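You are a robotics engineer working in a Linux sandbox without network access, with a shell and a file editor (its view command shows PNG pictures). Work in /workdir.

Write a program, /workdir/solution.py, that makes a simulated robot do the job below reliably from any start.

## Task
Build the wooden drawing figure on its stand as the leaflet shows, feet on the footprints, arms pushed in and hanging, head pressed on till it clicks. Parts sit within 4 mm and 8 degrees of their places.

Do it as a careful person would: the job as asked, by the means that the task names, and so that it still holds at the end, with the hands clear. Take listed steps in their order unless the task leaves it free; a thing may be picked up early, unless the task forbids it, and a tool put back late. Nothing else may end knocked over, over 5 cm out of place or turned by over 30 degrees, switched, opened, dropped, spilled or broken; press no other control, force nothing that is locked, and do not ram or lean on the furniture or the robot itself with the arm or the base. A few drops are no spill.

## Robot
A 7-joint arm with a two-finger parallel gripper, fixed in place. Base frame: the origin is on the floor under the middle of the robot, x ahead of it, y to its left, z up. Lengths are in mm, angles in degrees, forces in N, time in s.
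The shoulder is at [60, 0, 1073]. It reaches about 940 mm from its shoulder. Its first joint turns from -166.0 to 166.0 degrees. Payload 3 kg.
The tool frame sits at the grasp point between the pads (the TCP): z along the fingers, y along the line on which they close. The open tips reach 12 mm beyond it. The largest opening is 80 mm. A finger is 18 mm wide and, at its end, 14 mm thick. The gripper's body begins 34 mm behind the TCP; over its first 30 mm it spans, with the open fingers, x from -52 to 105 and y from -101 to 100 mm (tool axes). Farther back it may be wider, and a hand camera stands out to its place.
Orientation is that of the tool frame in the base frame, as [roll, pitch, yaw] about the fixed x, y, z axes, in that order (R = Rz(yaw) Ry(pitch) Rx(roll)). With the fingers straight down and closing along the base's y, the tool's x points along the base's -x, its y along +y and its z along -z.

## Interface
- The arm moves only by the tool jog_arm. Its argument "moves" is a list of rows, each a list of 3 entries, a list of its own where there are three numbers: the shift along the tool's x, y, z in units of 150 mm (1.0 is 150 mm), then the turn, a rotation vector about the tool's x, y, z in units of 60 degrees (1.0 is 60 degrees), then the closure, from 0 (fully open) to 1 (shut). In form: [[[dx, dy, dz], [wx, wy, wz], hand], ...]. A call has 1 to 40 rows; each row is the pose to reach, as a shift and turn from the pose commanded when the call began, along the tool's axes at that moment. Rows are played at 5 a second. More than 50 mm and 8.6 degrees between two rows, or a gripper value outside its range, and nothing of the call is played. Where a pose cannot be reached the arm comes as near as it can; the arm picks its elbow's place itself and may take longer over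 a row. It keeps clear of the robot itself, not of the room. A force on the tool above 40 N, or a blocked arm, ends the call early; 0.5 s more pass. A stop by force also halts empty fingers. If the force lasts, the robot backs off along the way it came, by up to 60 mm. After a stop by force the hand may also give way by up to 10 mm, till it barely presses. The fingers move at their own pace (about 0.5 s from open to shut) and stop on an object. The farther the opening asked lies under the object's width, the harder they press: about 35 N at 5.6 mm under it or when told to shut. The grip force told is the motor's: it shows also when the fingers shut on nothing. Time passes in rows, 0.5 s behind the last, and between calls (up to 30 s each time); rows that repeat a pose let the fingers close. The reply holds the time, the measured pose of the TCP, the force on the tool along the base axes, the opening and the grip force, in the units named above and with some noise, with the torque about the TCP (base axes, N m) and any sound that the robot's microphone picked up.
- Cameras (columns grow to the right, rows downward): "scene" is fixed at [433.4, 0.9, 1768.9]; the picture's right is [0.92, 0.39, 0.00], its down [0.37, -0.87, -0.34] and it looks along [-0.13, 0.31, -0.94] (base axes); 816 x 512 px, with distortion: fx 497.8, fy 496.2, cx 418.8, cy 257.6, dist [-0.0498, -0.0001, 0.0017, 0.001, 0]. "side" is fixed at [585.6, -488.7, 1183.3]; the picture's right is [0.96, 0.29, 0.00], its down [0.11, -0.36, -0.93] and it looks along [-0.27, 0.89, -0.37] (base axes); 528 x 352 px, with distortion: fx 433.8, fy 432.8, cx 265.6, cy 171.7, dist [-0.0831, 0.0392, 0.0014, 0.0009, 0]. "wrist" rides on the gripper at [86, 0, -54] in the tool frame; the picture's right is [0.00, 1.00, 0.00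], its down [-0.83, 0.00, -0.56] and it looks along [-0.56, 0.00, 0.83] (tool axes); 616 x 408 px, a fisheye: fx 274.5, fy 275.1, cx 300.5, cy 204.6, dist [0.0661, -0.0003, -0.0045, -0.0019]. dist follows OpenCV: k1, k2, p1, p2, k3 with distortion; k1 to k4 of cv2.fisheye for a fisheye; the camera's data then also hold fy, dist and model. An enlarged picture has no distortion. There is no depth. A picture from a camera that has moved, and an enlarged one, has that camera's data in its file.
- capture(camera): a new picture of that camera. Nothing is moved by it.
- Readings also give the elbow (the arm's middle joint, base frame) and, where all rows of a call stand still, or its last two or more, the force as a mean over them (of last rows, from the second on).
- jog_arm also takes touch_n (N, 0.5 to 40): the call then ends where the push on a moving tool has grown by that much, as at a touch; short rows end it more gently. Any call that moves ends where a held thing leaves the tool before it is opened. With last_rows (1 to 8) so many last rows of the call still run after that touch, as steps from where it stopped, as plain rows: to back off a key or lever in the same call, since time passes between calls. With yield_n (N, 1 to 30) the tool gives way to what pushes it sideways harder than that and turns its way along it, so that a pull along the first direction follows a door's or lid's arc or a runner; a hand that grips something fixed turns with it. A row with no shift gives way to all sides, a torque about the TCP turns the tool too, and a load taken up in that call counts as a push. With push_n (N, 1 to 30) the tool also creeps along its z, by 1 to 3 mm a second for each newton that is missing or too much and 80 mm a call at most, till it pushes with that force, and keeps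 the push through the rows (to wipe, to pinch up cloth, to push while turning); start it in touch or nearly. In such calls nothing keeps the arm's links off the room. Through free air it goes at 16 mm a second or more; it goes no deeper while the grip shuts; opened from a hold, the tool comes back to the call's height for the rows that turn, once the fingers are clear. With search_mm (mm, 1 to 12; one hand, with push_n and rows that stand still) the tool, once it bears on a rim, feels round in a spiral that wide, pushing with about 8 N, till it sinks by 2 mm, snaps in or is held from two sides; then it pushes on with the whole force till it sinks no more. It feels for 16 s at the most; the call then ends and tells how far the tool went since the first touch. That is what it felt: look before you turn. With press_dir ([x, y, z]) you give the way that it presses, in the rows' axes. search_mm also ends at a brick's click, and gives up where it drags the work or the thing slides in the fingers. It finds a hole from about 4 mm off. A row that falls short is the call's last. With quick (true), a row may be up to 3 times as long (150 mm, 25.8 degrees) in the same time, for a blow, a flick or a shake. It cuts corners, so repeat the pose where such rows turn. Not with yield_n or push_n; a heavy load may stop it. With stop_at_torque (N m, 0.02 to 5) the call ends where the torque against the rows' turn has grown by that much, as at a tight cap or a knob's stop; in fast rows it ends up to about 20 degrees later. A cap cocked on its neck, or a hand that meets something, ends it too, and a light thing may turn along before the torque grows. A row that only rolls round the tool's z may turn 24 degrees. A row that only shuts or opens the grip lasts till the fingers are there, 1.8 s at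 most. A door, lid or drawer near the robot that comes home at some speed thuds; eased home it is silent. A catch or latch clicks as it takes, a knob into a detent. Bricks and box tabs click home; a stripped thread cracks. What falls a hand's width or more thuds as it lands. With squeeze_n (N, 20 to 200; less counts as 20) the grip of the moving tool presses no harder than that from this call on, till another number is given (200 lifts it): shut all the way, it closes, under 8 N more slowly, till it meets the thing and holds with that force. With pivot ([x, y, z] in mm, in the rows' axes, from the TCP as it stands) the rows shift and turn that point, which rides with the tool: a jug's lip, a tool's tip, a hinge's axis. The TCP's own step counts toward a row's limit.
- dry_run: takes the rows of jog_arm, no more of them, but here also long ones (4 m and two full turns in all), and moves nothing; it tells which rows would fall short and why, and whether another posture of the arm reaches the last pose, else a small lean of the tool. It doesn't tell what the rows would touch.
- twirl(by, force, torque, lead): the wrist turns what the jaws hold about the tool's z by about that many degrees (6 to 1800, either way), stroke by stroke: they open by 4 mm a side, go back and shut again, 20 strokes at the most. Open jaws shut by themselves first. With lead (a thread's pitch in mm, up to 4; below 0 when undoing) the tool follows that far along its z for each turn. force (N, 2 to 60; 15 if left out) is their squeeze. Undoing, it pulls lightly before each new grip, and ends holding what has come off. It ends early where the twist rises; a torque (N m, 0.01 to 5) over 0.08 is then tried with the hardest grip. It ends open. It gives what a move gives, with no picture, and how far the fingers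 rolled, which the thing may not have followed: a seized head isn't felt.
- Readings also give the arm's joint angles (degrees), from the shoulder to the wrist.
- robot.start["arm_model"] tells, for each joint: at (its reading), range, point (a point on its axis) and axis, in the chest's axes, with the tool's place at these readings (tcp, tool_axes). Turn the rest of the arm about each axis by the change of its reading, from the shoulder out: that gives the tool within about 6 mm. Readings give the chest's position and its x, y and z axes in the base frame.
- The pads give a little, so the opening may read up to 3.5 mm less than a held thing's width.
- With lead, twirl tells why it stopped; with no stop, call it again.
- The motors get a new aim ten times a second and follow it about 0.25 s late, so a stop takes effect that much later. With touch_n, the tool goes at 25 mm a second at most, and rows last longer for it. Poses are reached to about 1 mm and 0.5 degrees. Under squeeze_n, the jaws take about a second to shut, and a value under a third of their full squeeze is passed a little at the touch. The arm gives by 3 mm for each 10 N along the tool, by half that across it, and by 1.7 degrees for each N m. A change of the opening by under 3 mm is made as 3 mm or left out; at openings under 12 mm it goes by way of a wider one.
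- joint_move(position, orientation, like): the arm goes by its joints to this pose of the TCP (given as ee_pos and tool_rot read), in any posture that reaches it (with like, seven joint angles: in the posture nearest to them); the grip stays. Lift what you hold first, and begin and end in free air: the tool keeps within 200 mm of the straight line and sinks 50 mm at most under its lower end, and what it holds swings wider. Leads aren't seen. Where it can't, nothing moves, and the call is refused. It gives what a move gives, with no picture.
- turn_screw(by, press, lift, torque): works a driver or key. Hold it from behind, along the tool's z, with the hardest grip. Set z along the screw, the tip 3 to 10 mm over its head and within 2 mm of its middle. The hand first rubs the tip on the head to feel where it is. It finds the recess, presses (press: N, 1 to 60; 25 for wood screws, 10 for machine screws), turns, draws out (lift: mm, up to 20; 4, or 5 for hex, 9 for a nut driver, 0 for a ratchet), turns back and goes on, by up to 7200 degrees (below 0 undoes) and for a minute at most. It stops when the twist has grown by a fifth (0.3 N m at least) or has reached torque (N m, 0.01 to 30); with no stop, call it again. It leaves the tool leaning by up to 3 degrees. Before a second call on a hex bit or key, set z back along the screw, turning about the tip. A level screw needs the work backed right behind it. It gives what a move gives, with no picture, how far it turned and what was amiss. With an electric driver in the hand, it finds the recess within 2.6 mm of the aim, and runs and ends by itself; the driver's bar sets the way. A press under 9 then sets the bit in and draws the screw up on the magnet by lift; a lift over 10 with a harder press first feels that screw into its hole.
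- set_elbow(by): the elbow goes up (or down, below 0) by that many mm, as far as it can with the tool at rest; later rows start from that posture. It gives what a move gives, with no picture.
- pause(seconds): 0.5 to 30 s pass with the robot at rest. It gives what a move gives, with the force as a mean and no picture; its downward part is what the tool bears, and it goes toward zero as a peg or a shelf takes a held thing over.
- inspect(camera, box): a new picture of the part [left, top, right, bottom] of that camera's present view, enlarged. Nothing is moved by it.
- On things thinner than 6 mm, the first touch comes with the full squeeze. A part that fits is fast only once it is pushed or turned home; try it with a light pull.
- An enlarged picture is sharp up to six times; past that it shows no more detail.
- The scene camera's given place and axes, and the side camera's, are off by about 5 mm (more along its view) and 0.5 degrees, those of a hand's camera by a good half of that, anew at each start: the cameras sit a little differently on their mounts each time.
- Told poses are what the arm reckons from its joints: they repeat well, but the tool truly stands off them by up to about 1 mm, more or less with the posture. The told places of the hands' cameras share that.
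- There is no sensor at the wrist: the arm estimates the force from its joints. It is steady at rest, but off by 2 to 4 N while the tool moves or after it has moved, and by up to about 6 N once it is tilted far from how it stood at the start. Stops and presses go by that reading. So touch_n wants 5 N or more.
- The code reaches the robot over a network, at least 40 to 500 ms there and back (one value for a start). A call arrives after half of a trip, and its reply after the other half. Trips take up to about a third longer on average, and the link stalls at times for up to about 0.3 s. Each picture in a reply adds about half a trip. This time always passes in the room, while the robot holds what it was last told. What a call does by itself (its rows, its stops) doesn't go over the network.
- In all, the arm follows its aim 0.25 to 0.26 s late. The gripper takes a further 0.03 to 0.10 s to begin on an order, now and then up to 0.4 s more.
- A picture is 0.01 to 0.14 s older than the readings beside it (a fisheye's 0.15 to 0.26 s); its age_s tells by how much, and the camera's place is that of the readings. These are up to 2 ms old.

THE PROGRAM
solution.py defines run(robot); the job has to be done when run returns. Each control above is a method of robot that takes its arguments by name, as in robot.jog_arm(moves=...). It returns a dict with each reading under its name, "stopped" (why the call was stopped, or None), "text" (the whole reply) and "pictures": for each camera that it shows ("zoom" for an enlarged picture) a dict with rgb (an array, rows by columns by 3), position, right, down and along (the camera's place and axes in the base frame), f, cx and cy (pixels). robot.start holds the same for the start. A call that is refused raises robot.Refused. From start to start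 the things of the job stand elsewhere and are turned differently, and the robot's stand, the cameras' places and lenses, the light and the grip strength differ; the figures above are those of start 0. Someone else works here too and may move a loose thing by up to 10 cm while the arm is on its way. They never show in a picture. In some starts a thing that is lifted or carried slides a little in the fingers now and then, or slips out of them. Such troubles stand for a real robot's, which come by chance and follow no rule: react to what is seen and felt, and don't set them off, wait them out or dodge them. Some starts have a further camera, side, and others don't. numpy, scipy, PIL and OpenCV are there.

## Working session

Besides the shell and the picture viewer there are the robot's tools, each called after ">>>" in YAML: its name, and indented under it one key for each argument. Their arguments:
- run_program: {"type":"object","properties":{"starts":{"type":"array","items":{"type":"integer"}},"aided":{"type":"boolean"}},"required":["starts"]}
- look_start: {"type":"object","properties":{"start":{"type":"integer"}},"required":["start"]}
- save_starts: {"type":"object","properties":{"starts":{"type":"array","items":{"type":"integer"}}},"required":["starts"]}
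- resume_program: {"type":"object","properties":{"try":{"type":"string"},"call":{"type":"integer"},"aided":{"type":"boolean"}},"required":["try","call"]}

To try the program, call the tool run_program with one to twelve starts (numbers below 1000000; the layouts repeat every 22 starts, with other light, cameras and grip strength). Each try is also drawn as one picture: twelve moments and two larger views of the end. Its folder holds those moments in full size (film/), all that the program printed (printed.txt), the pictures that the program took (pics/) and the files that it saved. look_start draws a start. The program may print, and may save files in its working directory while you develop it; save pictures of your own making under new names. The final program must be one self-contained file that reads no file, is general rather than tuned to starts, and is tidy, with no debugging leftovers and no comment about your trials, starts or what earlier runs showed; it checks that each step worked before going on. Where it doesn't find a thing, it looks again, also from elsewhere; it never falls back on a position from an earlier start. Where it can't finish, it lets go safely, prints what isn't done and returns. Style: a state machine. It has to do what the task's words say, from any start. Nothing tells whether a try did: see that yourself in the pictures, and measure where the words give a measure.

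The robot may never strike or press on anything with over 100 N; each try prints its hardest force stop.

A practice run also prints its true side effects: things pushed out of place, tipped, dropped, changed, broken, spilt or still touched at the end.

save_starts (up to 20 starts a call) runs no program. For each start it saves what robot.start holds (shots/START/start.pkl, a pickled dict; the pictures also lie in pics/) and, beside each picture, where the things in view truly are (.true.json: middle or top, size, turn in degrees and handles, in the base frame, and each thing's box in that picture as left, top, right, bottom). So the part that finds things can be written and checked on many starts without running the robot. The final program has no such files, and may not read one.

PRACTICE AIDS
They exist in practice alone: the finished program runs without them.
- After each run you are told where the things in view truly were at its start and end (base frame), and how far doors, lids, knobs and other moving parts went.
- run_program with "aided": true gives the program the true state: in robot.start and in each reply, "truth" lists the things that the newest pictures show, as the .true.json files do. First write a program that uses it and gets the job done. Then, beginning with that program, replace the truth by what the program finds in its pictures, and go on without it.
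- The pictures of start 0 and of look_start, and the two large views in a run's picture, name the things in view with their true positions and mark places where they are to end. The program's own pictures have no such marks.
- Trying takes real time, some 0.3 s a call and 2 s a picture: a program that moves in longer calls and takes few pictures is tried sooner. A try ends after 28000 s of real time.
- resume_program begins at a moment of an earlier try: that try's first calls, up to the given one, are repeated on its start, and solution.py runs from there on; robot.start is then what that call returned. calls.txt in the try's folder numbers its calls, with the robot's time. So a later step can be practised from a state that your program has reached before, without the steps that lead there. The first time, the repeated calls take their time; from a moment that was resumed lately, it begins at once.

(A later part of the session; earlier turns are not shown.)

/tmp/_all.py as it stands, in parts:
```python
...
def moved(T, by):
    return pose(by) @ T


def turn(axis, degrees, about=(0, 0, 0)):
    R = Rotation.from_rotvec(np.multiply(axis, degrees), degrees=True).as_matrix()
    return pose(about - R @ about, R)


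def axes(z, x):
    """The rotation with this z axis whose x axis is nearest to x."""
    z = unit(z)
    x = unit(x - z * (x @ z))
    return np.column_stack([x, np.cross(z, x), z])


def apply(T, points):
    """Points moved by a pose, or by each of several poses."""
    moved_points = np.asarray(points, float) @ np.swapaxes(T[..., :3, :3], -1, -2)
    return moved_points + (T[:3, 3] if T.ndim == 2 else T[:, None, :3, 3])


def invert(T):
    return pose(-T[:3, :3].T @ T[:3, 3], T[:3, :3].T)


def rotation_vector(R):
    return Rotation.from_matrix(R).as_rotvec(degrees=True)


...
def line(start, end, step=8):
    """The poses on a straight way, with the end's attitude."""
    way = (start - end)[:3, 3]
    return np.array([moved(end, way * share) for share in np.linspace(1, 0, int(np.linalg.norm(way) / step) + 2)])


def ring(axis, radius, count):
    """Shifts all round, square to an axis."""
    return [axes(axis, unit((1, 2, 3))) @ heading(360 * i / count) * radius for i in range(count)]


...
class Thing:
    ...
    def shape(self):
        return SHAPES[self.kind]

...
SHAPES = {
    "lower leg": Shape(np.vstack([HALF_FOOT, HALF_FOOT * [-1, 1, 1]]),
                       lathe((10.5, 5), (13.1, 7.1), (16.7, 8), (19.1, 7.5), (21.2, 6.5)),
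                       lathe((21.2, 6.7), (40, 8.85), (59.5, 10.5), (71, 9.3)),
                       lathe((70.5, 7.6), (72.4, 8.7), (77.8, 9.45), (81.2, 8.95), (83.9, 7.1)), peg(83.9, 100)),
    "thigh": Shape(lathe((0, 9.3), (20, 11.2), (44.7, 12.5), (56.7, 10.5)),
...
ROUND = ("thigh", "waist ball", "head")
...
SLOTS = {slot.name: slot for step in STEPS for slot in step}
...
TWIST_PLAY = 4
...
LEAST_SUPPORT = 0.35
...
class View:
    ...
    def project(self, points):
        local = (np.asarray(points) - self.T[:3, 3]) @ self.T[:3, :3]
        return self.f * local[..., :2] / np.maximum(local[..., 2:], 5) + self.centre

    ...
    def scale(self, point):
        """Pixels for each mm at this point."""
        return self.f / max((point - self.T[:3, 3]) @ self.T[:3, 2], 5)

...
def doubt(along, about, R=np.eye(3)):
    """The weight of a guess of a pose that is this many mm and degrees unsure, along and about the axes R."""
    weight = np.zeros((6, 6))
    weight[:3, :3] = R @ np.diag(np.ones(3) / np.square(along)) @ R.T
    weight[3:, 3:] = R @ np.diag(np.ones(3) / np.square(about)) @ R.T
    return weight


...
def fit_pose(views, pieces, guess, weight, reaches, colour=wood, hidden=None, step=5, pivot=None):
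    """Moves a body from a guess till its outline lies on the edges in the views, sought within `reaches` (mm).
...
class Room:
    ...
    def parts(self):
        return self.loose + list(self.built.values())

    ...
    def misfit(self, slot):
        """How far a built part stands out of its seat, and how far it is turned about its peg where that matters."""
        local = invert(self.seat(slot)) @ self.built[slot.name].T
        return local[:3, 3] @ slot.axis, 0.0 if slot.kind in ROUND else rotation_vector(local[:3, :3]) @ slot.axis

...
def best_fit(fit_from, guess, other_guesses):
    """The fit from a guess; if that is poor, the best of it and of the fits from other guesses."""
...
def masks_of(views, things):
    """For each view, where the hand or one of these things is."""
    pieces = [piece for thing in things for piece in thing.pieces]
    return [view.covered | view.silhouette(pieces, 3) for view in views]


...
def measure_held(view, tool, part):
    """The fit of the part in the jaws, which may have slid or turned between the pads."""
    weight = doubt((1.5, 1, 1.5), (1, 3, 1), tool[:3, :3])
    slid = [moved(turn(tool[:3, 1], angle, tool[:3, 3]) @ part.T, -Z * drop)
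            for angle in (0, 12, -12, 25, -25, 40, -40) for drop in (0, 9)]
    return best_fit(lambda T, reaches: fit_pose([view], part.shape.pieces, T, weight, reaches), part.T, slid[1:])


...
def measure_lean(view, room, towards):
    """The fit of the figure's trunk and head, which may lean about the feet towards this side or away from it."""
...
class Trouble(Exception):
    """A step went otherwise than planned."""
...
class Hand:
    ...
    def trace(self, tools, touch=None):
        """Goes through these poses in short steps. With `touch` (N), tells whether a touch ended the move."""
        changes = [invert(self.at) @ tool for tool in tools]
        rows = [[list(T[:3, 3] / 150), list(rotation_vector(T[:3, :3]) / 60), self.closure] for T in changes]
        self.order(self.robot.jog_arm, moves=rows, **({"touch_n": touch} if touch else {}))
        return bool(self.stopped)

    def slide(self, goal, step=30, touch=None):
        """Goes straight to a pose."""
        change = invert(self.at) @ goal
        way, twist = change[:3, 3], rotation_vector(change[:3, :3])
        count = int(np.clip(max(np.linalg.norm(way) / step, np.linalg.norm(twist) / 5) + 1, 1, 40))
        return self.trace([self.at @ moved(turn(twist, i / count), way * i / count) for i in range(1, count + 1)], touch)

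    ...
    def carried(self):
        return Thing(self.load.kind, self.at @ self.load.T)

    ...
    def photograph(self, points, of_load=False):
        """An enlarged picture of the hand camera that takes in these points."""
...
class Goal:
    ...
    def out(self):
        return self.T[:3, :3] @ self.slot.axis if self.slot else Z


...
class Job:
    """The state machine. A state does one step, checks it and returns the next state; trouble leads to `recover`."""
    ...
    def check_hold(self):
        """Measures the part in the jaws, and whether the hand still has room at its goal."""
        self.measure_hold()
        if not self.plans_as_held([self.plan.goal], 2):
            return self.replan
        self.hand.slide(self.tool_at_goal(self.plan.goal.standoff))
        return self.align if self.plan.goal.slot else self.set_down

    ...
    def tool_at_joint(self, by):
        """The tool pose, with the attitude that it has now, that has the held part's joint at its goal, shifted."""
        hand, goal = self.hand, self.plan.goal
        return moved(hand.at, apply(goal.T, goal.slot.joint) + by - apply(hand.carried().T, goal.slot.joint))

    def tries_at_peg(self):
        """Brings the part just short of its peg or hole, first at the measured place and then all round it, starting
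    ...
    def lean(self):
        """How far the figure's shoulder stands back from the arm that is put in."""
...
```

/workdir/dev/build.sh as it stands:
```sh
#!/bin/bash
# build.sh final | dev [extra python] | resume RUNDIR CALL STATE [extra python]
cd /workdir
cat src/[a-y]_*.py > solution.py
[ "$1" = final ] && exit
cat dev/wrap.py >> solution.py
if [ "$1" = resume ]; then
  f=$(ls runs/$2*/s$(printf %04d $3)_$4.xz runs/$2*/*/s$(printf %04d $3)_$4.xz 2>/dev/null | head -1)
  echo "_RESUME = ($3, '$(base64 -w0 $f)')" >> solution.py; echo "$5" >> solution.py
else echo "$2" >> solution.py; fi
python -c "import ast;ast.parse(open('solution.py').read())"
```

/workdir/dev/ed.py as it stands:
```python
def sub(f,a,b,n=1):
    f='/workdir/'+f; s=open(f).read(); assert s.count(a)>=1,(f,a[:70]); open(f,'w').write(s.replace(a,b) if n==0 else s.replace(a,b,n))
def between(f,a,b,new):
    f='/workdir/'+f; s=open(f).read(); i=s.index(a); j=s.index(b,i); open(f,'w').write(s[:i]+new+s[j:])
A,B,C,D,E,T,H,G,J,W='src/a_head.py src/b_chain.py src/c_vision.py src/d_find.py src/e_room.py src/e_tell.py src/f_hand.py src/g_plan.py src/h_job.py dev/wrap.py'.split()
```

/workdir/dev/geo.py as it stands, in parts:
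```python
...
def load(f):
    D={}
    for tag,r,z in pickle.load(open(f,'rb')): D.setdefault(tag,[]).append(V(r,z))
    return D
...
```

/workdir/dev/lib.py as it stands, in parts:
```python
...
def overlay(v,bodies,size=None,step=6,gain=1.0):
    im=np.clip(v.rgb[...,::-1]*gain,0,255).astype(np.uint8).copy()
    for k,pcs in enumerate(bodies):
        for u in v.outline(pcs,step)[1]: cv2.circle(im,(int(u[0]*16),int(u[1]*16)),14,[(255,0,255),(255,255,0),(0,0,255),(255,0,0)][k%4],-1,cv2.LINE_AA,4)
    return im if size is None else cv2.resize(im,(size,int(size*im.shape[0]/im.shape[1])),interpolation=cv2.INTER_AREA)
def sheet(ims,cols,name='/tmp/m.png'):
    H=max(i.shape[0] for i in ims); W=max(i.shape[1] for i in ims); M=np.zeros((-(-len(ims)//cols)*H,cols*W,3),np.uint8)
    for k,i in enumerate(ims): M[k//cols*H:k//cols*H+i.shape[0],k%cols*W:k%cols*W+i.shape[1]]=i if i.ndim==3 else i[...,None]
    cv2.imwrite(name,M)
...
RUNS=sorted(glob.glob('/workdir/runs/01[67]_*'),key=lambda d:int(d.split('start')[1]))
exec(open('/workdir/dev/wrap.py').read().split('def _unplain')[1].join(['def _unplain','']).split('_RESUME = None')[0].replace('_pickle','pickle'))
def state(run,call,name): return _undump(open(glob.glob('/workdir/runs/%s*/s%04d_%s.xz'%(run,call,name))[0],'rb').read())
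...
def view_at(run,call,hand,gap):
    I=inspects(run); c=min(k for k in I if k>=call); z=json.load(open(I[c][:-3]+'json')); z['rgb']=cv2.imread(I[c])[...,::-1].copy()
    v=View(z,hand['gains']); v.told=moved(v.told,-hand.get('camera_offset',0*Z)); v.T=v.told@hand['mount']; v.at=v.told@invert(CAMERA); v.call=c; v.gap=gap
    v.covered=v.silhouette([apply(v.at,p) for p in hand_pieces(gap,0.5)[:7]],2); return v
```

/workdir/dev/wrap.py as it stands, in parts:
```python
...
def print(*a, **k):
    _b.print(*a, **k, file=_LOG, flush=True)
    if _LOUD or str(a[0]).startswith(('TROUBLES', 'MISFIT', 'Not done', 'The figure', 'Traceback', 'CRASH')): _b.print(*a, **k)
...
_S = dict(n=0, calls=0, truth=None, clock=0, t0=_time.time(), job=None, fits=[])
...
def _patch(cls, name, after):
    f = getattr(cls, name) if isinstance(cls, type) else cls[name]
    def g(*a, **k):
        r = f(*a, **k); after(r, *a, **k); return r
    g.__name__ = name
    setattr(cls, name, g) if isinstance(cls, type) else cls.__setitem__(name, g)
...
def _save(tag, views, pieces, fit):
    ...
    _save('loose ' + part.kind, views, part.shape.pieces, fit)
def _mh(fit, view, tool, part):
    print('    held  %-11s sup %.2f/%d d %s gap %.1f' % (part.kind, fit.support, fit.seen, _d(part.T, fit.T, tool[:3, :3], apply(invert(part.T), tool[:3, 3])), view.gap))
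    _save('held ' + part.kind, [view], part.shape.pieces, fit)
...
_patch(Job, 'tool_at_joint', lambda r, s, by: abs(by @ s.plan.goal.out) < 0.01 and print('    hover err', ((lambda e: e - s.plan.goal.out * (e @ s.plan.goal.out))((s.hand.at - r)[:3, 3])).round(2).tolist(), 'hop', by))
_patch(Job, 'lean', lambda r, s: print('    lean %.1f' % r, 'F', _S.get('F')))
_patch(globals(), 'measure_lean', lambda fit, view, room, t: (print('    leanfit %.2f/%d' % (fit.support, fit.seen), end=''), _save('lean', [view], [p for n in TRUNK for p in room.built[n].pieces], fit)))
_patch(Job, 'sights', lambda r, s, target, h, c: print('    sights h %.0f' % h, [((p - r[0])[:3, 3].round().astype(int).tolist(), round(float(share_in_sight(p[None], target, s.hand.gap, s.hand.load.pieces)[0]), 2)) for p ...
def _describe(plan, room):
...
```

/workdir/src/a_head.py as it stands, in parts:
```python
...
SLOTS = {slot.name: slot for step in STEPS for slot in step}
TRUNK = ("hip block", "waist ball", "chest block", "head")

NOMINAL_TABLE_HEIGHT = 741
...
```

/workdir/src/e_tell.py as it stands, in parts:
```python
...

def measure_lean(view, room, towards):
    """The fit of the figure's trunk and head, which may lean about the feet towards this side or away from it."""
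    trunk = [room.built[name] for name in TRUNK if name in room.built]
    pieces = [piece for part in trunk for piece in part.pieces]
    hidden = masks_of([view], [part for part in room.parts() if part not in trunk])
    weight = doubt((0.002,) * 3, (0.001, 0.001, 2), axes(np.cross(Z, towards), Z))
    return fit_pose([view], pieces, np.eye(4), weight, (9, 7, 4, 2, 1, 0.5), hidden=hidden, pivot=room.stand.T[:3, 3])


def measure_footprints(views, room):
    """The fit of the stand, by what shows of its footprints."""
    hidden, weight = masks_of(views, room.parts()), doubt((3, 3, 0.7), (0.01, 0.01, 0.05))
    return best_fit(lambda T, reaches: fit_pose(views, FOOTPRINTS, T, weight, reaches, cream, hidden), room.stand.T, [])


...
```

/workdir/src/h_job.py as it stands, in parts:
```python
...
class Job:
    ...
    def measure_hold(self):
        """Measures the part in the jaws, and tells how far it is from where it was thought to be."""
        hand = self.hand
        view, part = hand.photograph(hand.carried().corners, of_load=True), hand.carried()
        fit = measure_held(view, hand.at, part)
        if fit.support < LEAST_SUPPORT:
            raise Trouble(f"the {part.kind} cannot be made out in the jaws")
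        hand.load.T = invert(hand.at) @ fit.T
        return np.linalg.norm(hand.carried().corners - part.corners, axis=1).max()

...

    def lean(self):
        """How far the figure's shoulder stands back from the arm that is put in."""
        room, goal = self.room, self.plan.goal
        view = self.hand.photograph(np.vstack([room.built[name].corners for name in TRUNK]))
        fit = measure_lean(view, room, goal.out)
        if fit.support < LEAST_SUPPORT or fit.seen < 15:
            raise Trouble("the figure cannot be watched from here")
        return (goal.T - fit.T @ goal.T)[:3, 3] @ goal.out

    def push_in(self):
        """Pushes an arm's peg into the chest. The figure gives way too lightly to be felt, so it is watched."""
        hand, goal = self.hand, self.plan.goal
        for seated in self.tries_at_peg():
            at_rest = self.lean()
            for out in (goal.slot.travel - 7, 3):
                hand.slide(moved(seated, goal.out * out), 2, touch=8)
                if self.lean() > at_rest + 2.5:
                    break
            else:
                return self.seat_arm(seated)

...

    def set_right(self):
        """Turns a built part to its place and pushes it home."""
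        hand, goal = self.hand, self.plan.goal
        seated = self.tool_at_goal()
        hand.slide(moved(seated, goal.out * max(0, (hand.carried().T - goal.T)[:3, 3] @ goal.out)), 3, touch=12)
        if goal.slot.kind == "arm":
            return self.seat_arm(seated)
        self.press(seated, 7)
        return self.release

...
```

```bash
cd /workdir/dev; cat > /tmp/e4.py <<'EOF'
import sys; sys.path.insert(0,'/workdir/dev')
from ed import *
between(T,'def measure_lean','def measure_footprints','''def measure_lean(view, room):
    """The fit of the chest, which gives way sideways as the figure leans."""
    chest, weight = room.built["chest block"], doubt((6, 6, 0.4), (0.3, 0.3, 1.5))
    hidden = masks_of([view], [part for part in room.parts() if part is not chest])
    return best_fit(lambda T, reaches: fit_pose([view], chest.shape.pieces, T, weight, reaches, hidden=hidden),
                    chest.T, [moved(chest.T, by) for by in ring(Z, 6, 6)])


''')
sub(A,'TRUNK = ("hip block", "waist ball", "chest block", "head")\n','')
between(J,'    def lean(self)','    def push_in','''    def lean(self):
        """How far the chest has given way from where it was measured."""
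        chest = self.room.built["chest block"]
        fit = measure_lean(self.hand.photograph(chest.corners), self.room)
        if fit.support < LEAST_SUPPORT:
            raise Trouble("the chest cannot be watched from here")
        return Thing(chest.kind, fit.T).middle - chest.middle

''')
between(W,"_patch(Job, 'lean'","_patch(Job, 'sights'","""def _lean(r, s):
    g = s.plan.goal; R = axes(Z, -g.out); tip = (apply(s.hand.carried().T, [27, 0, 0]) - apply(g.T, [11, 0, 0])) @ R
    print('  tip', tip, 'chest', r @ R, 'F', np.array(_S.get('F', [0, 0, 0])) @ R)
_patch(Job, 'lean', _lean)
_patch(globals(), 'measure_lean', lambda fit, view, room: (print('    leanfit %.2f/%d' % (fit.support, fit.seen), end=''), _save('lean', [view], SHAPES['chest block'].pieces, fit)))
""")
EOF
python /tmp/e4.py; cd ..; cat > /tmp/exp1.py <<'EOF'
_LOUD=True
def _pi(self):
    hand, goal = self.hand, self.plan.goal
    seated = next(self.tries_at_peg())
    self.lean()
    for adv,lifts in ((5,(0,.8,1.6,2.4,3.2,2.4,1.6,.8,0,-.8,-1.6,-2.4,-1.6,-.8,0)),(10,(0,.8,1.6,.8,0,-.8,-1.6,0)),(15,(0,1,0,-1,0)),(8,(0,)),(2,(0,)),(-4,(0,))):
        for l in lifts:
            hand.slide(moved(seated, goal.out*(16-adv)+Z*l),2,touch=12); self.lean()
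    return None
Job.push_in=_pi
EOF
grep -c . runs/032_start3/calls.txt; sed -n '856,860p' runs/032_start3/calls.txt | cut -c1-100; dev/build.sh resume 032_start3 860 push_in "$(cat /tmp/exp1.py)"
```

```text
1083
856 1184.9 s inspect
857 1185.2 s inspect
858 1186.6 s jog_arm
859 1187.5 s jog_arm
860 1188.6 s jog_arm
```

>>> resume_program:
  try: "032_start3"
  call: 858

```text
start 3: the program ran to its end; ended at 1271 s after 98 calls; force stops 0; side effects: mk arm0 is still touched; picture: runs/033_start3/film.png
truly, at the start (base frame, mm): figure stand middle [643.0, 126.0, 761.0], turned -94.0 degrees; wooden lower leg middle [698.0, 463.0, 799.0], turned -160.0 degrees; wooden thigh middle [521.0, 590.0, 791.0], turned -96.0 degrees; wooden arm middle [501.0, -211.0, 755.0], turned -160.0 degrees; wooden lower leg middle [655.0, 534.0, 799.0], turned -142.0 degrees; wooden thigh middle [582.0, 469.0, 791.0], turned 123.0 degrees; wooden arm middle [643.0, -164.0, 756.0], turned 147.0 degrees; wooden hip block middle [582.0, -179.0, 784.0], turned -99.0 degrees; wooden waist ball middle [523.0, 414.0, 758.0], turned 44.0 degrees; wooden chest block middle [668.0, -229.0, 786.0], turned -70.0 degrees; wooden head middle [735.0, -115.0, 762.0], turned 54.0 degrees; leg parts board middle [603.0, 505.0, 749.0], turned -90.0 degrees
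truly, at the end (base frame, mm): figure stand middle [643.0, 126.0, 761.0], turned -94.0 degrees; wooden lower leg middle [632.0, 142.0, 812.0], turned -93.0 degrees; wooden thigh middle [643.0, 138.0, 889.0], turned -116.0 degrees; wooden arm middle [580.0, 76.0, 1000.0], turned 87.0 degrees; wooden lower leg middle [629.0, 108.0, 812.0], turned -93.0 degrees; wooden thigh middle [641.0, 104.0, 889.0], turned -1.0 degrees; wooden arm middle [642.0, -164.0, 756.0], turned 147.0 degrees; wooden hip block middle [642.0, 116.0, 953.0], turned 86.0 degrees; wooden waist ball middle [642.0, 115.0, 961.0], turned 27.0 degrees; wooden chest block middle [641.0, 113.0, 1008.0], turned 86.0 degrees; wooden head middle [641.0, 110.0, 1059.0], turned 35.0 degrees; body parts board middle [597.0, -109.0, 820.0], turned -90.0 degrees; drawing figure leaflet middle [891.0, 221.0, 873.0], turned -89.0 degrees
-0.3  0.3]
    leanfit 0.99/139  tip [5.7 0.7 2.4] chest [4.3 0.7 0.3] F [-1.9 -1.5 -0.7]
    leanfit 0.99/139  tip [ 5.2 -0.1  1.4] chest [ 3.8 -0.1  0.4] F [-1.2 -0.7  0.4]
    leanfit 0.99/140  tip [ 5.2 -0.1  1.4] chest [ 3.7 -0.1  0.4] F [-1.2 -0.7  0.4]
    leanfit 0.99/140  tip [ 4.5  0.1 -0.1] chest [ 1.7  0.1 -0.1] F [-0.8 -0.6  0.7]
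    leanfit 0.99/139  tip [ 4.6  0.1 -1.2] chest [0.4 0.4 0. ] F [-0.5 -1.3  1.2]
    leanfit 0.97/140  tip [ 5.5  0.2 -1.2] chest [ 0.5  0.1 -0. ] F [ 0.  -0.2  0.8]
    leanfit 0.96/138  tip [ 4.8  0.  -2.3] chest [-0.2  0.3  0.3] F [-0.8 -0.2  2.1]
    leanfit 0.97/138  tip [ 4.8  0.  -2.3] chest [-0.1  0.3  0.4] F [-0.6 -0.   1.3]
    leanfit 0.99/141  tip [ 4.9  0.1 -0.3] chest [1.  0.  0.2] F [-0.4 -0.7 -0.5]
    leanfit 0.99/141  tip [ 4.9  0.1 -0.3] chest [1.  0.  0.2] F [-0.3 -0.7 -0.4]
    leanfit 0.99/141  tip [ 9.8 -0.2  0.1] chest [ 2.8  0.2 -0. ] F [-1.5 -0.   0. ]
    leanfit 0.99/141  tip [10.8 -0.5  0.8] chest [ 3.7 -0.1  0.5] F [-1.2  0.5  0.4]
    leanfit 0.99/139  tip [10.   0.8  1.4] chest [2.9 1.2 0.8] F [-0.3 -0.7 -0.7]
    leanfit 1.00/141  tip [10.1 -0.5  0.9] chest [ 2.8 -0.   0.5] F [-1.4 -0.2  0.4]
    leanfit 0.99/141  tip [ 9.9  0.3 -0.2] chest [2.  0.6 0.2] F [-0.  -1.3  0.4]
    leanfit 0.99/139  tip [10.   0.3 -0.3] chest [2.  0.6 0.2] F [-0.  -1.3  0.3]
    leanfit 0.98/142  tip [ 9.8 -0.3 -1.5] chest [ 0.4  0.2 -0.2] F [-1.6 -0.4  1.1]
    leanfit 0.98/142  tip [10.6 -0.4 -0.8] chest [1.3 0.1 0.1] F [-1.8 -0.8  0.4]
    leanfit 0.99/138  tip [14.6  0.3  0. ] chest [5.4 1.1 0.2] F [-1.5 -1.4  0.5]
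    leanfit 0.99/137  tip [14.6  0.3  0.4] chest [5.3 0.9 0.3] F [-1.4 -2.  -1.2]
    leanfit 0.97/137  tip [15.4  0.2  0.9] chest [6.1 1.3 0.7] F [-1.7 -1.1 -0.4]
    leanfit 0.99/138  tip [14.9 -0.9 -0.4] chest [5.  0.4 0.1] F [-1.8 -0.7  0.3]
    leanfit 0.99/137  tip [15.   0.  -0.4] chest [4.9 1.  0.3] F [-1.6 -0.9  0.8]
    leanfit 0.97/143  tip [ 8.3  0.2 -0.4] chest [-2.   1.4  0.4] F [-0.2 -1.5 -0.4]
    leanfit 0.94/151  tip [2.  0.2 0.1] chest [-7.8  1.2  1. ] F [-0.8  0.  -0.3]
    leanfit 0.91/149  tip [-4.1  0.1 -0.1] chest [-13.3   0.9   1.9] F [-0.9 -0.7 -0.8]
TROUBLES []
MISFIT {'left lower leg': [-0.1, -0.0], 'right lower leg': [-0.1, -0.1], 'left thigh': [0.6, 0.0], 'right thigh': [0.4, 0.0], 'hip block': [-1.2, 0.7], 'waist ball': [-0.1, 0.0], 'chest block': [0.5, -0.1], 'head': [-0.3, 0.0]}
Not done: the right arm is not on the figure; the left arm is not on the figure.
```

```bash
cd /workdir; head -9 runs/033_start3/log.txt | cut -c1-120; sed -n '850,862p' runs/032_start3/calls.txt | tr '\n' ';'; grep -n "tool_at_joint\|Poses" src/h_job.py | head -3
```

```text
  PLAN left arm tilt 88 cost 2.76 | z -67.2 open 14/30 tw 0 | pick lean 8 | place lean 27 from -49 cam up spin -75 | exi
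[860|0s|571] _pi
    hover err [0.14, -0.01, 0.25] hop [0. 0. 0.]
    leanfit 0.98/138  tip [-2.4 -0.1  0.2] chest [ 0.2 -0.3 -0. ] F [-2.  -1.4  0.5]
    leanfit 0.99/138  tip [ 4.4 -0.1  0. ] chest [2.3 0.  0.2] F [-1.6 -0.8  0.4]
    leanfit 0.99/139  tip [ 5.4 -0.2  0.9] chest [2.8 0.1 0.3] F [-1.9 -1.2  0.2]
    leanfit 0.99/139  tip [5.4 0.6 1.8] chest [3.7 1.  0.5] F [-1.4 -0.9 -0.7]
    leanfit 0.99/140  tip [ 4.4 -0.3  2.6] chest [3.6 0.2 0.3] F [-1.7 -0.3  0.3]
    leanfit 0.99/140  tip [ 4.4 -0.3  2.6] chest [3.7 0.3 0.3] F [-1.8 -0.3  0.3]
850 1179.6 s jog_arm;851 1180.8 s pause;852 1181.1 s inspect;853 1182.3 s jog_arm;854 1183.5 s jog_arm;855 1184.7 s pause;856 1184.9 s inspect;857 1185.2 s inspect;858 1186.6 s jog_arm;859 1187.5 s jog_arm;860 1188.6 s jog_arm;861 1189.8 s jog_arm;862 1191.0 s pause;270:        """Poses round the way in, so far short of the goal, from which the camera sees most of the target."""
314:    def tool_at_joint(self, by):
329:                hand.slide(self.tool_at_joint(hop + goal.out * (goal.slot.travel + out)), 2.5)
```

```bash
cd /workdir/dev; cat > /tmp/e5.py <<'EOF'
import sys; sys.path.insert(0,'/workdir/dev')
from ed import *
between(J,'    def lean(self)','    def set_right','''    def lean(self):
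        """How far the chest stands back from the arm that is put in."""
        chest = self.room.built["chest block"]
        fit = measure_lean(self.hand.photograph(chest.corners), self.room)
        if fit.support < LEAST_SUPPORT:
            raise Trouble("the chest cannot be watched from here")
        return (chest.middle - Thing(chest.kind, fit.T).middle) @ self.plan.goal.out

    def ease_in(self, tool, upright):
        """Goes to a pose, then down and up from it till the chest has slipped back over the peg to `upright`.
        Tells how much higher the hand is then, and how far the chest still stands back."""
        for rise in (0, -1.2, -2.4, 0.6, 1.8, 3, 1.8, 0.6, -0.6, -1.8, 0):
            self.hand.slide(moved(tool, Z * rise), 1, touch=8)
            lean = self.lean() - upright
            if lean < 1.2:
                break
        return (self.hand.at - tool)[2, 3], lean

    def push_in(self):
        """Works an arm's peg into the chest. The figure gives way too lightly to be felt, so it is watched.
        A peg that has entered is never drawn out again: it would take the chest along."""
        goal = self.plan.goal
        for seated in self.tries_at_peg():
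            upright = self.lean()
            for depth in (5.5, 10.5, 15):
                rise, lean = self.ease_in(moved(seated, goal.out * (goal.slot.travel - depth)), upright)
                seated = moved(seated, Z * rise)
                if depth - lean < 3.5:
                    break
                self.room.built[goal.slot.name], self.plan.part.T = self.plan.part, goal.T
                if lean > 4:
                    self.hand.slide(moved(self.hand.at, goal.out * lean), 1, touch=8)
                    return self.release
            else:
                return self.seat_arm(seated)

    def seat_arm(self, seated):
        """Wiggles an arm a little past its seat, and turns the chest by it till that faces squarely ahead."""
        hand, goal, chest = self.hand, self.plan.goal, self.room.built["chest block"]
        twist = self.room.misfit(SLOTS["chest block"])[1]
        square = turn(Z, -twist, chest.T[:3, 3])
        way = line(hand.at, moved(seated, goal.out * -2.5), 0.5)[-32:]
        hand.trace([moved(tool, Z * math.sin(i * math.pi / 4)) for i, tool in enumerate(way)], touch=8)
        if abs(twist) > 2:
            hand.slide(turn(Z, -math.copysign(TWIST_PLAY, twist), chest.T[:3, 3]) @ square @ seated, 2, touch=8)
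        hand.slide(square @ seated, 2, touch=8)
        goal.T, chest.T = square @ goal.T, square @ chest.T
        return self.release

''')
sub(W,"'chest', r @ R,","'lean %.1f' % r,")
EOF
python /tmp/e5.py; cd ..;  dev/build.sh resume 032_start3 860 push_in "
def _STOP(job,name): return name=='choose'
"
```

```text
(no output)
```

>>> resume_program:
  try: "032_start3"
  call: 858

```text
start 3: the program ran to its end; ended at 1317 s after 114 calls; force stops 0; side effects: none; picture: runs/034_start3/film.png
truly, at the start (base frame, mm): figure stand middle [643.0, 126.0, 761.0], turned -94.0 degrees; wooden lower leg middle [698.0, 463.0, 799.0], turned -160.0 degrees; wooden thigh middle [521.0, 590.0, 791.0], turned -96.0 degrees; wooden arm middle [501.0, -211.0, 755.0], turned -160.0 degrees; wooden lower leg middle [655.0, 534.0, 799.0], turned -142.0 degrees; wooden thigh middle [582.0, 469.0, 791.0], turned 123.0 degrees; wooden arm middle [643.0, -164.0, 756.0], turned 147.0 degrees; wooden hip block middle [582.0, -179.0, 784.0], turned -99.0 degrees; wooden waist ball middle [523.0, 414.0, 758.0], turned 44.0 degrees; wooden chest block middle [668.0, -229.0, 786.0], turned -70.0 degrees; wooden head middle [735.0, -115.0, 762.0], turned 54.0 degrees; leg parts board middle [603.0, 505.0, 749.0], turned -90.0 degrees
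truly, at the end (base frame, mm): figure stand middle [643.0, 126.0, 761.0], turned -94.0 degrees; wooden lower leg middle [632.0, 144.0, 812.0], turned -94.0 degrees; wooden thigh middle [644.0, 143.0, 888.0], turned -117.0 degrees; wooden arm middle [464.0, -54.0, 755.0], turned 123.0 degrees; wooden lower leg middle [629.0, 109.0, 812.0], turned -93.0 degrees; wooden thigh middle [641.0, 108.0, 888.0], turned -2.0 degrees; wooden arm middle [642.0, -164.0, 756.0], turned 147.0 degrees; wooden hip block middle [643.0, 126.0, 952.0], turned 86.0 degrees; wooden waist ball middle [643.0, 126.0, 960.0], turned 27.0 degrees; wooden chest block middle [643.0, 126.0, 1006.0], turned 87.0 degrees; wooden head middle [643.0, 126.0, 1057.0], turned 36.0 degrees; drawing figure leaflet middle [891.0, 221.0, 873.0], turned -89.0 degrees; body parts board middle [597.0, -109.0, 820.0], turned -90.0 degrees
TROUBLES ['936 check: the left arm is not to be seen in its place']
MISFIT {'left lower leg': [0.3, 0.2], 'right lower leg': [0.1, 0.8], 'left thigh': [-0.4, 0.0], 'right thigh': [-0.3, 0.0], 'hip block': [-0.5, 0.3], 'waist ball': [1.2, 0.0], 'chest block': [0.3, 1.0], 'head': [-0.5, 0.0]}
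Not done: the right arm is not on the figure; the left arm is not on the figure.
```

```bash
cd /workdir; grep -v "built \(left\|right\) \(lower\|thigh\)\|built waist\|built head\|built hip" runs/034_start3/log.txt | cut -c1-120 | head -30; sed -n 60,125p src/d_find.py
```

```text
  PLAN left arm tilt 88 cost 2.76 | z -67.2 open 14/30 tw 0 | pick lean 8 | place lean 27 from -49 cam up spin -75 | exi
[860|0s|0] push_in
    hover err [0.14, -0.01, 0.25] hop [0. 0. 0.]
    leanfit 0.98/138  tip [-2.4 -0.1  0.2] lean 0.2 F [-2.  -1.4  0.5]
    leanfit 0.98/140  tip [ 5.  -0.2 -0.1] lean 2.5 F [-1.9 -1.5 -0.6]
    leanfit 0.99/140  tip [ 6.1  0.8 -1.1] lean 0.3 F [-0.9 -0.9  1. ]
    leanfit 0.97/144  tip [10.1 -0.4 -1. ] lean 1.0 F [-0.9  0.   0.5]
    leanfit 0.99/136  tip [14.6  0.2 -0.5] lean 5.3 F [-2.4 -2.   0.9]
    leanfit 0.99/138  tip [14.8  0.  -2.2] lean 5.1 F [-2.  -1.   1.4]
    leanfit 0.99/138  tip [15.8 -0.1 -2.6] lean 5.8 F [-2.  -0.8  2.2]
    leanfit 0.98/138  tip [14.6 -0.1 -1.4] lean 4.8 F [-0.6 -1.6  0. ]
    leanfit 0.78/138  tip [14.9 -0.3  0.4] lean 5.7 F [-0.6 -0.2 -0.7]
    leanfit 0.45/134  tip [15.1 -0.1  2.4] lean 6.2 F [-1.4 -0.6 -0.6]
    leanfit 0.53/137  tip [15.1  0.   1.6] lean 6.0 F [-1.   0.   0.1]
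    leanfit 0.98/139  tip [14.9  0.2 -1.4] lean 5.1 F [-1.4 -1.7  0.5]
    leanfit 0.92/140  tip [14.7  0.3 -1.1] lean 5.1 F [-0.8 -0.7  0.4]
    leanfit 0.98/138  tip [14.4 -0.2 -2.2] lean 4.9 F [-1.2 -0.3  1.2]
    leanfit 0.99/138  tip [15.9  0.1 -1.7] lean 6.2 F [-1.7 -0.5  1.5]
[908|1233s|90] release
      heard thud call 909
[911|1238s|93] check
    built chest block     n9 sup 0.83/380 vs drawn [ 0.4  0.4 -0.2] [-0.   0.   1.1]
    built left arm        n9 sup 0.15/613 vs drawn [-0.6  8.7 -6. ] [-41.3  -1.    0.4]
  TROUBLE check: the left arm is not to be seen in its place
[936|1268s|114] recover
[937|1271s|115] find_figure
[952|1291s|125] check
    built chest block     n9 sup 0.82/387 vs drawn [ 0.4  0.5 -0.4] [-0.  0.  1.]
    built left arm        n9 sup 0.17/654 vs drawn [-0.6  9.  -5.9] [-41.4  -0.7   0.3]
[974|1316s|143] choose
def some(points, count):
    return points[np.random.default_rng(0).permutation(len(points))[:count]]


def find_stand(views, table_height, centre, radius):
    """The stand, as a brown disc with two pale footprints on the green table; or None."""
    field = Field(views, centre, radius, 100, 5)
    prints = grid((-17, 17), (-30, -20, -10, 0, 8), (0,))
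    probes = [(lathe((0, 48), (0, 63))[::3], brown, 0.4), (prints, brown, -0.3), (lathe((-22, 95))[::2], green, 0.3)]
    top = table_height + 22
    discs = field.score(probes[::2], shift(z=top), np.flatnonzero(field.inner))
    likely = np.zeros(len(field.cells), bool)
    likely[field.inner] = discs > max(0.3, discs.max() - 0.15)
    for T in field.search(probes, headings(top, 8), likely, 0.5):
        disc = fit_pose(views, SHAPES["stand"].pieces[:1], T, standing_doubt(6, 0.1), (10, 5, 3), brown)
        fits = [fit_pose(views, FOOTPRINTS, disc.T @ turn(Z, yaw), standing_doubt(1.5, 8), (4, 3, 2), cream)
                for yaw in (0, 180)]
        return Thing("stand", max(fits, key=lambda fit: fit.support).T)
    return None


def find_leaflet(views, table_height, centre):
    """The leaflet, as a pale leaning sheet with green table before it and at both sides; or None."""
    field = Field(views, centre, 450, 330, 10)
    top = SHAPES["leaflet"].pieces[0][-1] * [0, 1, 1]
    face = np.vstack([grid((-195, -100, 0, 100, 195), (0,), (0,)) + top * share for share in (0.05, 0.25, 0.5)])
    probes = [(face, green, -0.2), (face, grey, 0.2), (grid(np.linspace(-190, 190, 9), (-18,), (0,)), green, 0.3),
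              (grid((-235, 235), (-10, 15, 40), (0,)), green, 0.3)]
    for T in field.search(probes, headings(table_height, 4), field.inner, 0.55):
        fit = fit_pose(views, SHAPES["leaflet"].pieces, T, standing_doubt(15, 4), (20, 10, 5, 3), grey, step=10)
        return Thing("leaflet", fit.T)
    return None


def find_boards(views, table_height, centre, radius, leaflet):
    """The grey boards that the parts are laid out on."""
    field = Field(views, centre, radius, 230, 10)
    rim = np.array([p for p in grid(np.linspace(-1, 1, 5), np.linspace(-1, 1, 5), (0,)) if np.abs(p).max() == 1])
    probes = [(np.vstack([rim * [115, 135, 0], rim * [60, 70, 0]]), grey, 0.55), (rim * [146, 166, 0], grey, -0.25),
              (rim * [146, 166, 0], green, 0.2)]
    before_leaflet = (field.cells - leaflet.T[:2, 3]) @ leaflet.T[:2, 1] < 0
    attitudes = [T @ turn(Z, azimuth_of(leaflet.T[:3, 0]) - 90) for T in headings(table_height + 9, 4, 180)]
    poses = field.search(probes, attitudes, before_leaflet, 0.55, 2, 250)
    return [Thing("board", fit_pose(views, SHAPES["board"].pieces, T, standing_doubt(15, 5), (20, 10, 4, 2), grey,
                                    step=10).T) for T in poses]


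def find_hanger(views, board):
    """The dark T that stands on one of the boards; or None."""
    shape = SHAPES["hanger"]
    field = Field(views, board.T[:3, 3], 190, 50, 5, strict=True)
    core = np.vstack([grid((0,), (0,), np.arange(40, 150, 10)), grid(np.arange(-24, 25, 8), (-5, 5), (140,))])
    probes = [(core, dark, 0.6), (some(shape.around[shape.around[:, 2] > 90], 40), dark, -0.4)]
    height = board.T[2, 3]
    for T in field.search(probes, headings(height, 15, 180), field.layer(dark, height + 140) > -0.5, 0.35):
        return Thing("hanger", fit_pose(views, shape.pieces, T, standing_doubt(6, 10), (8, 4, 2, 1), dark).T)
    return None


class TableTop:
    """Where the table is."""

    def __init__(self, views, table_height, centre, things):
        field = Field(views, centre, 900, 0, 8)
        self.corner, self.cell = field.cells[0], field.cell
        top = field.layer(green, table_height) > 0
```

```bash
cd /workdir/dev; cat > s10.py <<'EOF'
from lib import *
import os
ims=[]
for run,off in (('032_start3',2),('032_start4',0),('032_start5',4),('032_start6',0),('032_start8',0)):
    P=sorted(int(os.path.basename(f)[1:5]) for f in glob.glob('../runs/%s/s*push_in.xz'%run))
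    Hs=[int(os.path.basename(f)[1:5]) for f in sorted(glob.glob('../runs/%s/f*held_arm.jpg'%run))]
    for c in P:
        d=state(run,c,'push_in'); h=d['hand']; out=[]
        for k in [k for k in Hs if k<=c][-2:]:
            v=view_at(run,k-off,h,h['gap']); part=Thing('arm',v.at@h['load'].T); R=part.T[:3,:3]
            fit=fit_pose([v],part.shape.pieces,part.T,doubt((1.5,1,1.5),(8,3,1),v.at[:3,:3]),(4,2,1,1,0.5,0.5),step=2)
            D=invert(part.T)@fit.T; out.append('sc %.1f sup %.2f roll %5.1f tip %s'%(v.scale(part.T[:3,3]),fit.support,rotation_vector(D[:3,:3])[2],((apply(fit.T,[27,0,0])-apply(part.T,[27,0,0]))).round(1)))
            if run[-1] in '345' and len(ims)<8:
                im=overlay(v,[part.pieces,Thing('arm',fit.T).pieces],None,6,1.7); p=apply(part.T,[9,0,0]); u=v.project(p); r=int(22*v.scale(p))
                ims.append(cv2.resize(cv2.getRectSubPix(im,(2*r,2*r),tuple(map(float,u))),(390,390),interpolation=cv2.INTER_CUBIC))
        print(run,c,'ballx %.0f'%h['load'].T[0,3],' | '.join(out))
sheet(ims,4)
EOF
python s10.py
```

```text
032_start3 860 ballx 66 sc 5.5 sup 0.98 roll   3.3 tip [-0.4  0.2  1.7] | sc 5.5 sup 0.98 roll   3.6 tip [-0.6  0.4  1.4]
032_start4 659 ballx 47 sc 8.4 sup 0.96 roll  -0.2 tip [-0.2 -0.4  0.1] | sc 8.0 sup 0.94 roll  -0.1 tip [-0.1 -0.4  0.2]
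032_start4 796 ballx 42 sc 14.4 sup 0.95 roll   0.1 tip [-0.7 -0.2 -0.1] | sc 14.2 sup 0.50 roll  -4.6 tip [1.5 0.2 2. ]
032_start4 843 ballx 41 sc 14.1 sup 0.94 roll  -0.1 tip [-0.2 -0.5 -0.2] | sc 14.3 sup 0.92 roll  -0.0 tip [-0.1 -0.4 -0.2]
032_start5 719 ballx 55 sc 6.8 sup 0.93 roll -10.1 tip [ 3.3 -0.7 -2.8] | sc 6.9 sup 0.74 roll  -5.6 tip [ 1.7 -0.2 -1.3]
032_start6 639 ballx 66 sc 6.7 sup 0.97 roll   1.4 tip [ 0.1 -0.   0.4] | sc 6.5 sup 0.91 roll   0.9 tip [0.1 0.1 0.5]
032_start6 745 ballx 28 sc 12.9 sup 0.91 roll  -0.0 tip [-0.1  0.  -0.1] | sc 13.1 sup 0.93 roll   0.0 tip [-0.1  0.  -0.1]
032_start8 827 ballx 65 sc 8.5 sup 0.95 roll  -0.2 tip [-0.2  0.3  0. ] | sc 8.4 sup 0.92 roll   0.2 tip [-0.5  0.2  0.3]
032_start8 994 ballx 43 sc 3.7 sup 0.28 roll  13.6 tip [-0.3  2.1 -5.8] | sc 6.9 sup 0.96 roll   0.8 tip [-0.4  0.1  0.6]
```

View /tmp/m.png

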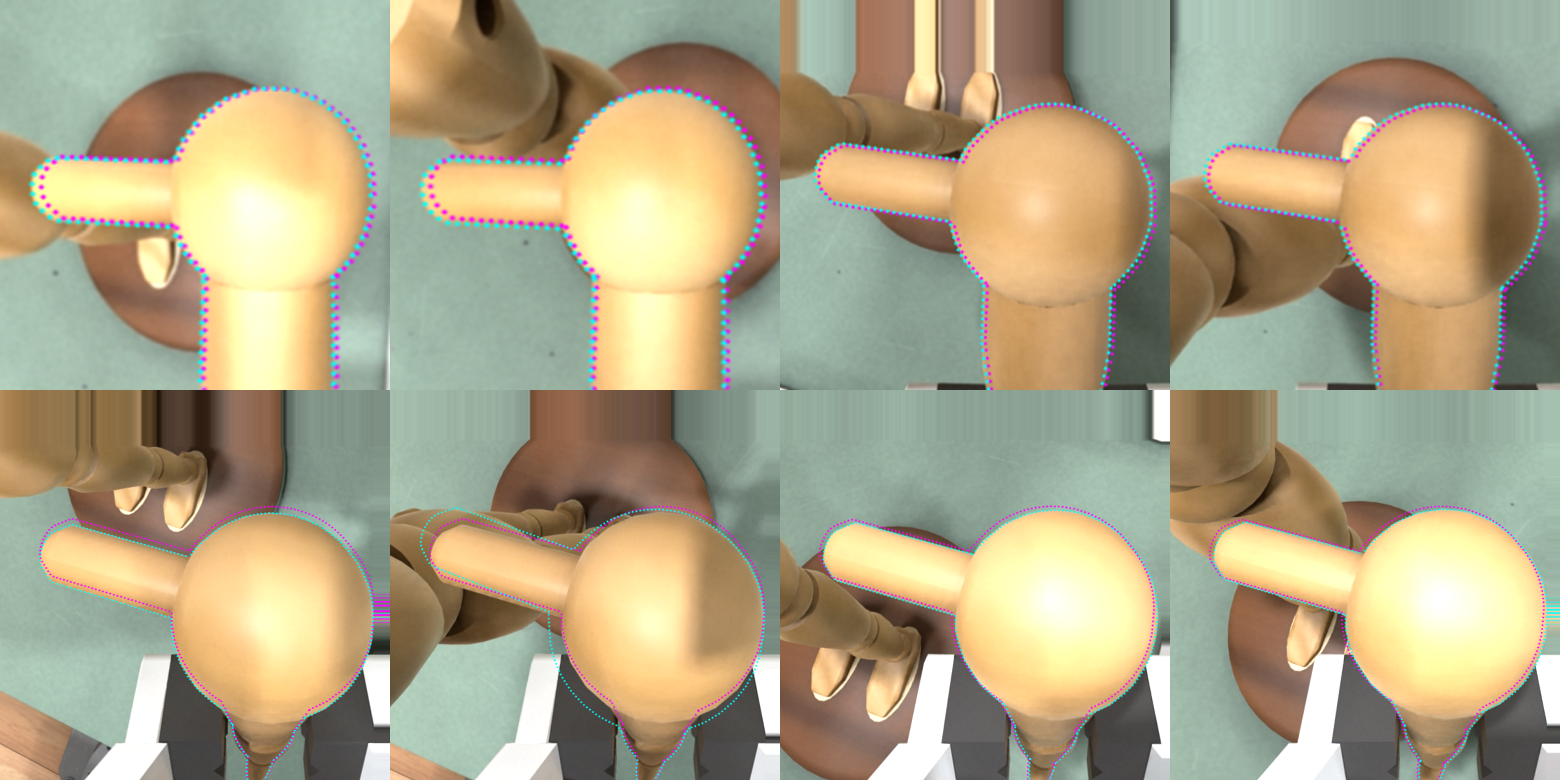

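```bash
cd /workdir/dev; cat > /tmp/e6.py <<'EOF'
import sys; sys.path.insert(0,'/workdir/dev')
from ed import *
between(T,'def measure_held','def measure_built','''def measure_held(views, room, tool, part, roll):
    """The fit of the part in the jaws, which may have slid or turned between the pads, and rolled by about so much."""
    axis, pivot = part.T[:3, 2], apply(invert(part.T), tool[:3, 3]) * Z
    weight = doubt((1.5, 1, 1.5), (1, 3, 1), tool[:3, :3])
    weight[3:, 3:] = np.linalg.inv(np.linalg.inv(weight[3:, 3:]) + roll ** 2 * np.outer(axis, axis))
    slid = [moved(turn(tool[:3, 1], angle, tool[:3, 3]) @ part.T, -Z * drop)
            for angle in (0, 12, -12, 25, -25, 40, -40) for drop in (0, 9)]
    hidden = masks_of(views, room.parts())
    return best_fit(lambda T, reaches: fit_pose(views, part.shape.pieces, T, weight, (*reaches, 0.5), hidden=hidden,
                                                step=3, pivot=pivot), part.T, slid[1:])


''')
EOF
python /tmp/e6.py; cat > s11.py <<'EOF'
from lib import *
import os,re
for run in ('032_start3','032_start4','032_start5','032_start6','032_start8'):
    log=open('../runs/%s/log.txt'%run).read().split('\n')
    for f in sorted(glob.glob('../runs/%s/s*check_hold.xz'%run)):
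        c=int(os.path.basename(f)[1:5]); d=state(run,c,'check_hold'); h=d['hand']; kind=h['load'].kind
        if kind in ROUND: continue
        i=[n for n,l in enumerate(log) if l.startswith('[%d|'%c) and l.endswith('check_hold')][0]; off=sum('REFUSED' in l for l in log[:i])
        v=view_at(run,c-off,h,h['gap']); part=Thing(kind,h['at']@h['load'].T); o=[]
        for roll in (0,6):
            t=time.time(); fit=measure_held([v],d['room'],h['at'],part,roll); D=invert(part.T)@fit.T
            o.append('%.2f/%3d roll %5.1f'%(fit.support,fit.seen,rotation_vector(D[:3,:3])[2]))
        name=d['plan'].goal.slot and d['plan'].goal.slot.name; after=''
        for l in log[i+1:]:
            if 'TROUBLE' in l or 'PLAN' in l: break
            if name and l.startswith('    built '+name) and kind!='arm': after='then twist '+l.split()[-1][:-1]
        print(run[-1],c,'%-11s'%kind,' | '.join(o),after)
EOF
python s11.py
```

```text
3 104 lower leg   0.89/275 roll  -0.7 | 0.87/275 roll  -1.0 then twist 0.3
3 234 lower leg   0.89/301 roll   0.4 | 0.89/299 roll   0.7 then twist 
3 471 hip block   0.99/233 roll   0.1 | 0.99/233 roll   0.1 then twist 0.7
3 621 chest block 0.82/249 roll  -1.4 | 0.91/254 roll  -4.2 then twist -3.6
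3 833 arm         0.85/279 roll   1.7 | 0.90/281 roll   7.0 
3 842 arm         0.98/260 roll   0.4 | 0.99/253 roll   4.8 
4 101 lower leg   0.91/287 roll   0.4 | 0.91/288 roll   0.6 then twist 0.6
4 158 lower leg   0.85/388 roll  -2.3 | 0.89/388 roll  -5.5 then twist -4.9
4 354 hip block   1.00/235 roll  -0.0 | 1.00/233 roll  -0.2 then twist 1.3
4 499 chest block 1.00/219 roll   0.3 | 1.00/219 roll   0.3 then twist -0.1
4 641 arm         0.97/292 roll   2.0 | 0.97/291 roll   2.1 
4 778 arm         0.98/377 roll   2.9 | 0.97/379 roll   2.9 
4 825 arm         0.95/382 roll   0.3 | 0.95/381 roll   0.3 
5 107 lower leg   0.88/239 roll   0.3 | 0.87/239 roll   0.4 then twist 0.7
5 209 lower leg   0.88/345 roll  -0.0 | 0.87/345 roll  -0.1 then twist 1.6
5 403 hip block   0.99/218 roll  -0.1 | 0.99/218 roll  -0.1 then twist 0.3
5 515 chest block 1.00/212 roll  -0.6 | 1.00/212 roll  -0.7 then twist 0.9
5 701 arm         0.72/320 roll  -0.1 | 0.93/310 roll -10.7 
5 747 arm         0.69/329 roll  -0.4 | 0.94/323 roll  -9.9 
6 111 lower leg   0.88/241 roll   0.4 | 0.88/241 roll   0.7 then twist 0.5
6 166 lower leg   0.89/295 roll   0.1 | 0.89/295 roll   0.2 then twist 0.7
6 339 hip block   1.00/183 roll   0.2 | 1.00/183 roll   0.2 then twist -0.8
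6 479 chest block 1.00/161 roll  -0.2 | 0.99/161 roll  -0.3 then twist 0.8
6 621 arm         0.98/318 roll   4.1 | 0.98/318 roll   5.4 
6 727 arm         0.96/370 roll   0.5 | 0.96/370 roll   0.6 
8 98 lower leg   0.91/261 roll   0.0 | 0.91/260 roll  -0.1 then twist -0.8
8 153 lower leg   0.91/245 roll  -0.5 | 0.91/246 roll  -0.7 then twist 0.8
8 320 chest block 1.00/238 roll  -0.0 | 1.00/238 roll  -0.0 
8 374 hip block   1.00/ 54 roll   0.2 | 1.00/ 54 roll   1.9 
8 407 hip block   1.00/ 54 roll  -0.1 | 1.00/ 54 roll  -1.3 
8 434 hip block   1.00/ 54 roll   0.2 | 1.00/ 53 roll   2.3 
8 467 hip block   1.00/ 52 roll  -0.1 | 1.00/ 51 roll  -1.0 
8 496 hip block   1.00/ 52 roll   0.1 | 1.00/ 52 roll   1.3 
8 547 hip block   0.96/159 roll  -1.5 | 0.97/160 roll  -2.0 then twist 0.3
8 660 chest block 0.89/221 roll   0.1 | 0.90/221 roll   0.2 then twist 0.6
8 809 arm         0.95/364 roll  -0.3 | 0.95/364 roll  -0.3 
8 930 arm         0.98/317 roll   3.3 | 0.98/321 roll   4.4 
8 985 arm         0.98/284 roll   4.4 | 0.96/284 roll   4.9 
```

```bash
cd /workdir/dev; cat > /tmp/e7.py <<'EOF'
import sys; sys.path.insert(0,'/workdir/dev')
from ed import *
between(T,'def measure_held','def measure_built','''def measure_held(view, room, tool, part):
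    """The fit of the part in the jaws, which may have slid, turned or rolled between the pads."""
    axis, pivot = part.T[:3, 2], apply(invert(part.T), tool[:3, 3]) * Z
    weight = doubt((1.5, 1, 1.5), (1, 3, 1), tool[:3, :3])
    weight[3:, 3:] = np.linalg.inv(np.linalg.inv(weight[3:, 3:]) + 6 ** 2 * np.outer(axis, axis))
    slid = [moved(turn(tool[:3, 1], angle, tool[:3, 3]) @ part.T, -Z * drop)
            for angle in (0, 12, -12, 25, -25, 40, -40) for drop in (0, 9)]
    hidden = masks_of([view], room.parts())
    return best_fit(lambda T, reaches: fit_pose([view], part.shape.pieces, T, weight, (*reaches, 0.5), hidden=hidden,
                                                step=3, pivot=pivot), part.T, slid[1:])


''')
sub(J,'measure_held(view, hand.at, part)','measure_held(view, self.room, hand.at, part)')
sub(W,'def _mh(fit, view, tool, part)','def _mh(fit, view, room, tool, part)')
between(J,'    def ease_in','    def seat_arm','''    def tool_at_depth(self, depth):
        """The tool pose, straight on from the present one, that has the held arm's peg so deep in its hole."""
        out, at = self.plan.goal.out, self.hand.at
        return moved(at, out * ((self.tool_at_joint(out * (self.plan.goal.slot.travel - depth)) - at)[:3, 3] @ out))

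    def ease_in(self, depth, upright):
        """Takes the peg to this depth, then dips and lifts it till the chest has slipped back over it to `upright`.
        Tells how far the chest still stands back."""
        tool, out = self.tool_at_depth(depth), self.plan.goal.out
        pivot = (tool @ self.hand.load.T)[:3, 3] + 13 * out
        for lift in (0, -1.7, -3.4, 0.8, 2.5, 4.2, 2.5, 0.8, -0.8, -2.5, 0):
            self.hand.slide(turn(np.cross(Z, out), lift, pivot) @ tool, 1, touch=8)
            lean = self.lean() - upright
            if lean < 1.2:
                break
        return lean

    def push_in(self):
        """Works an arm's peg into the chest. The figure gives way too lightly to be felt, so it is watched.
        A peg that has entered is never drawn out again: it would take the chest along."""
        goal, part = self.plan.goal, self.plan.part
        for _ in self.tries_at_peg():
            upright = self.lean()
            if self.ease_in(5.5, upright) < 2.2:
                break
        self.room.built[goal.slot.name], part.T = part, goal.T
        for depth in (10.5, 15):
            lean = self.ease_in(depth, upright)
            if lean > 4:
                self.hand.slide(self.tool_at_depth(depth - lean), 1, touch=8)
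                return self.release
        return self.seat_arm(self.tool_at_depth(goal.slot.travel))

''')
EOF
python /tmp/e7.py; cd ..;  dev/build.sh resume 032_start3 860 push_in "
def _STOP(job,name): return name=='choose'
"
```

```text
(no output)
```

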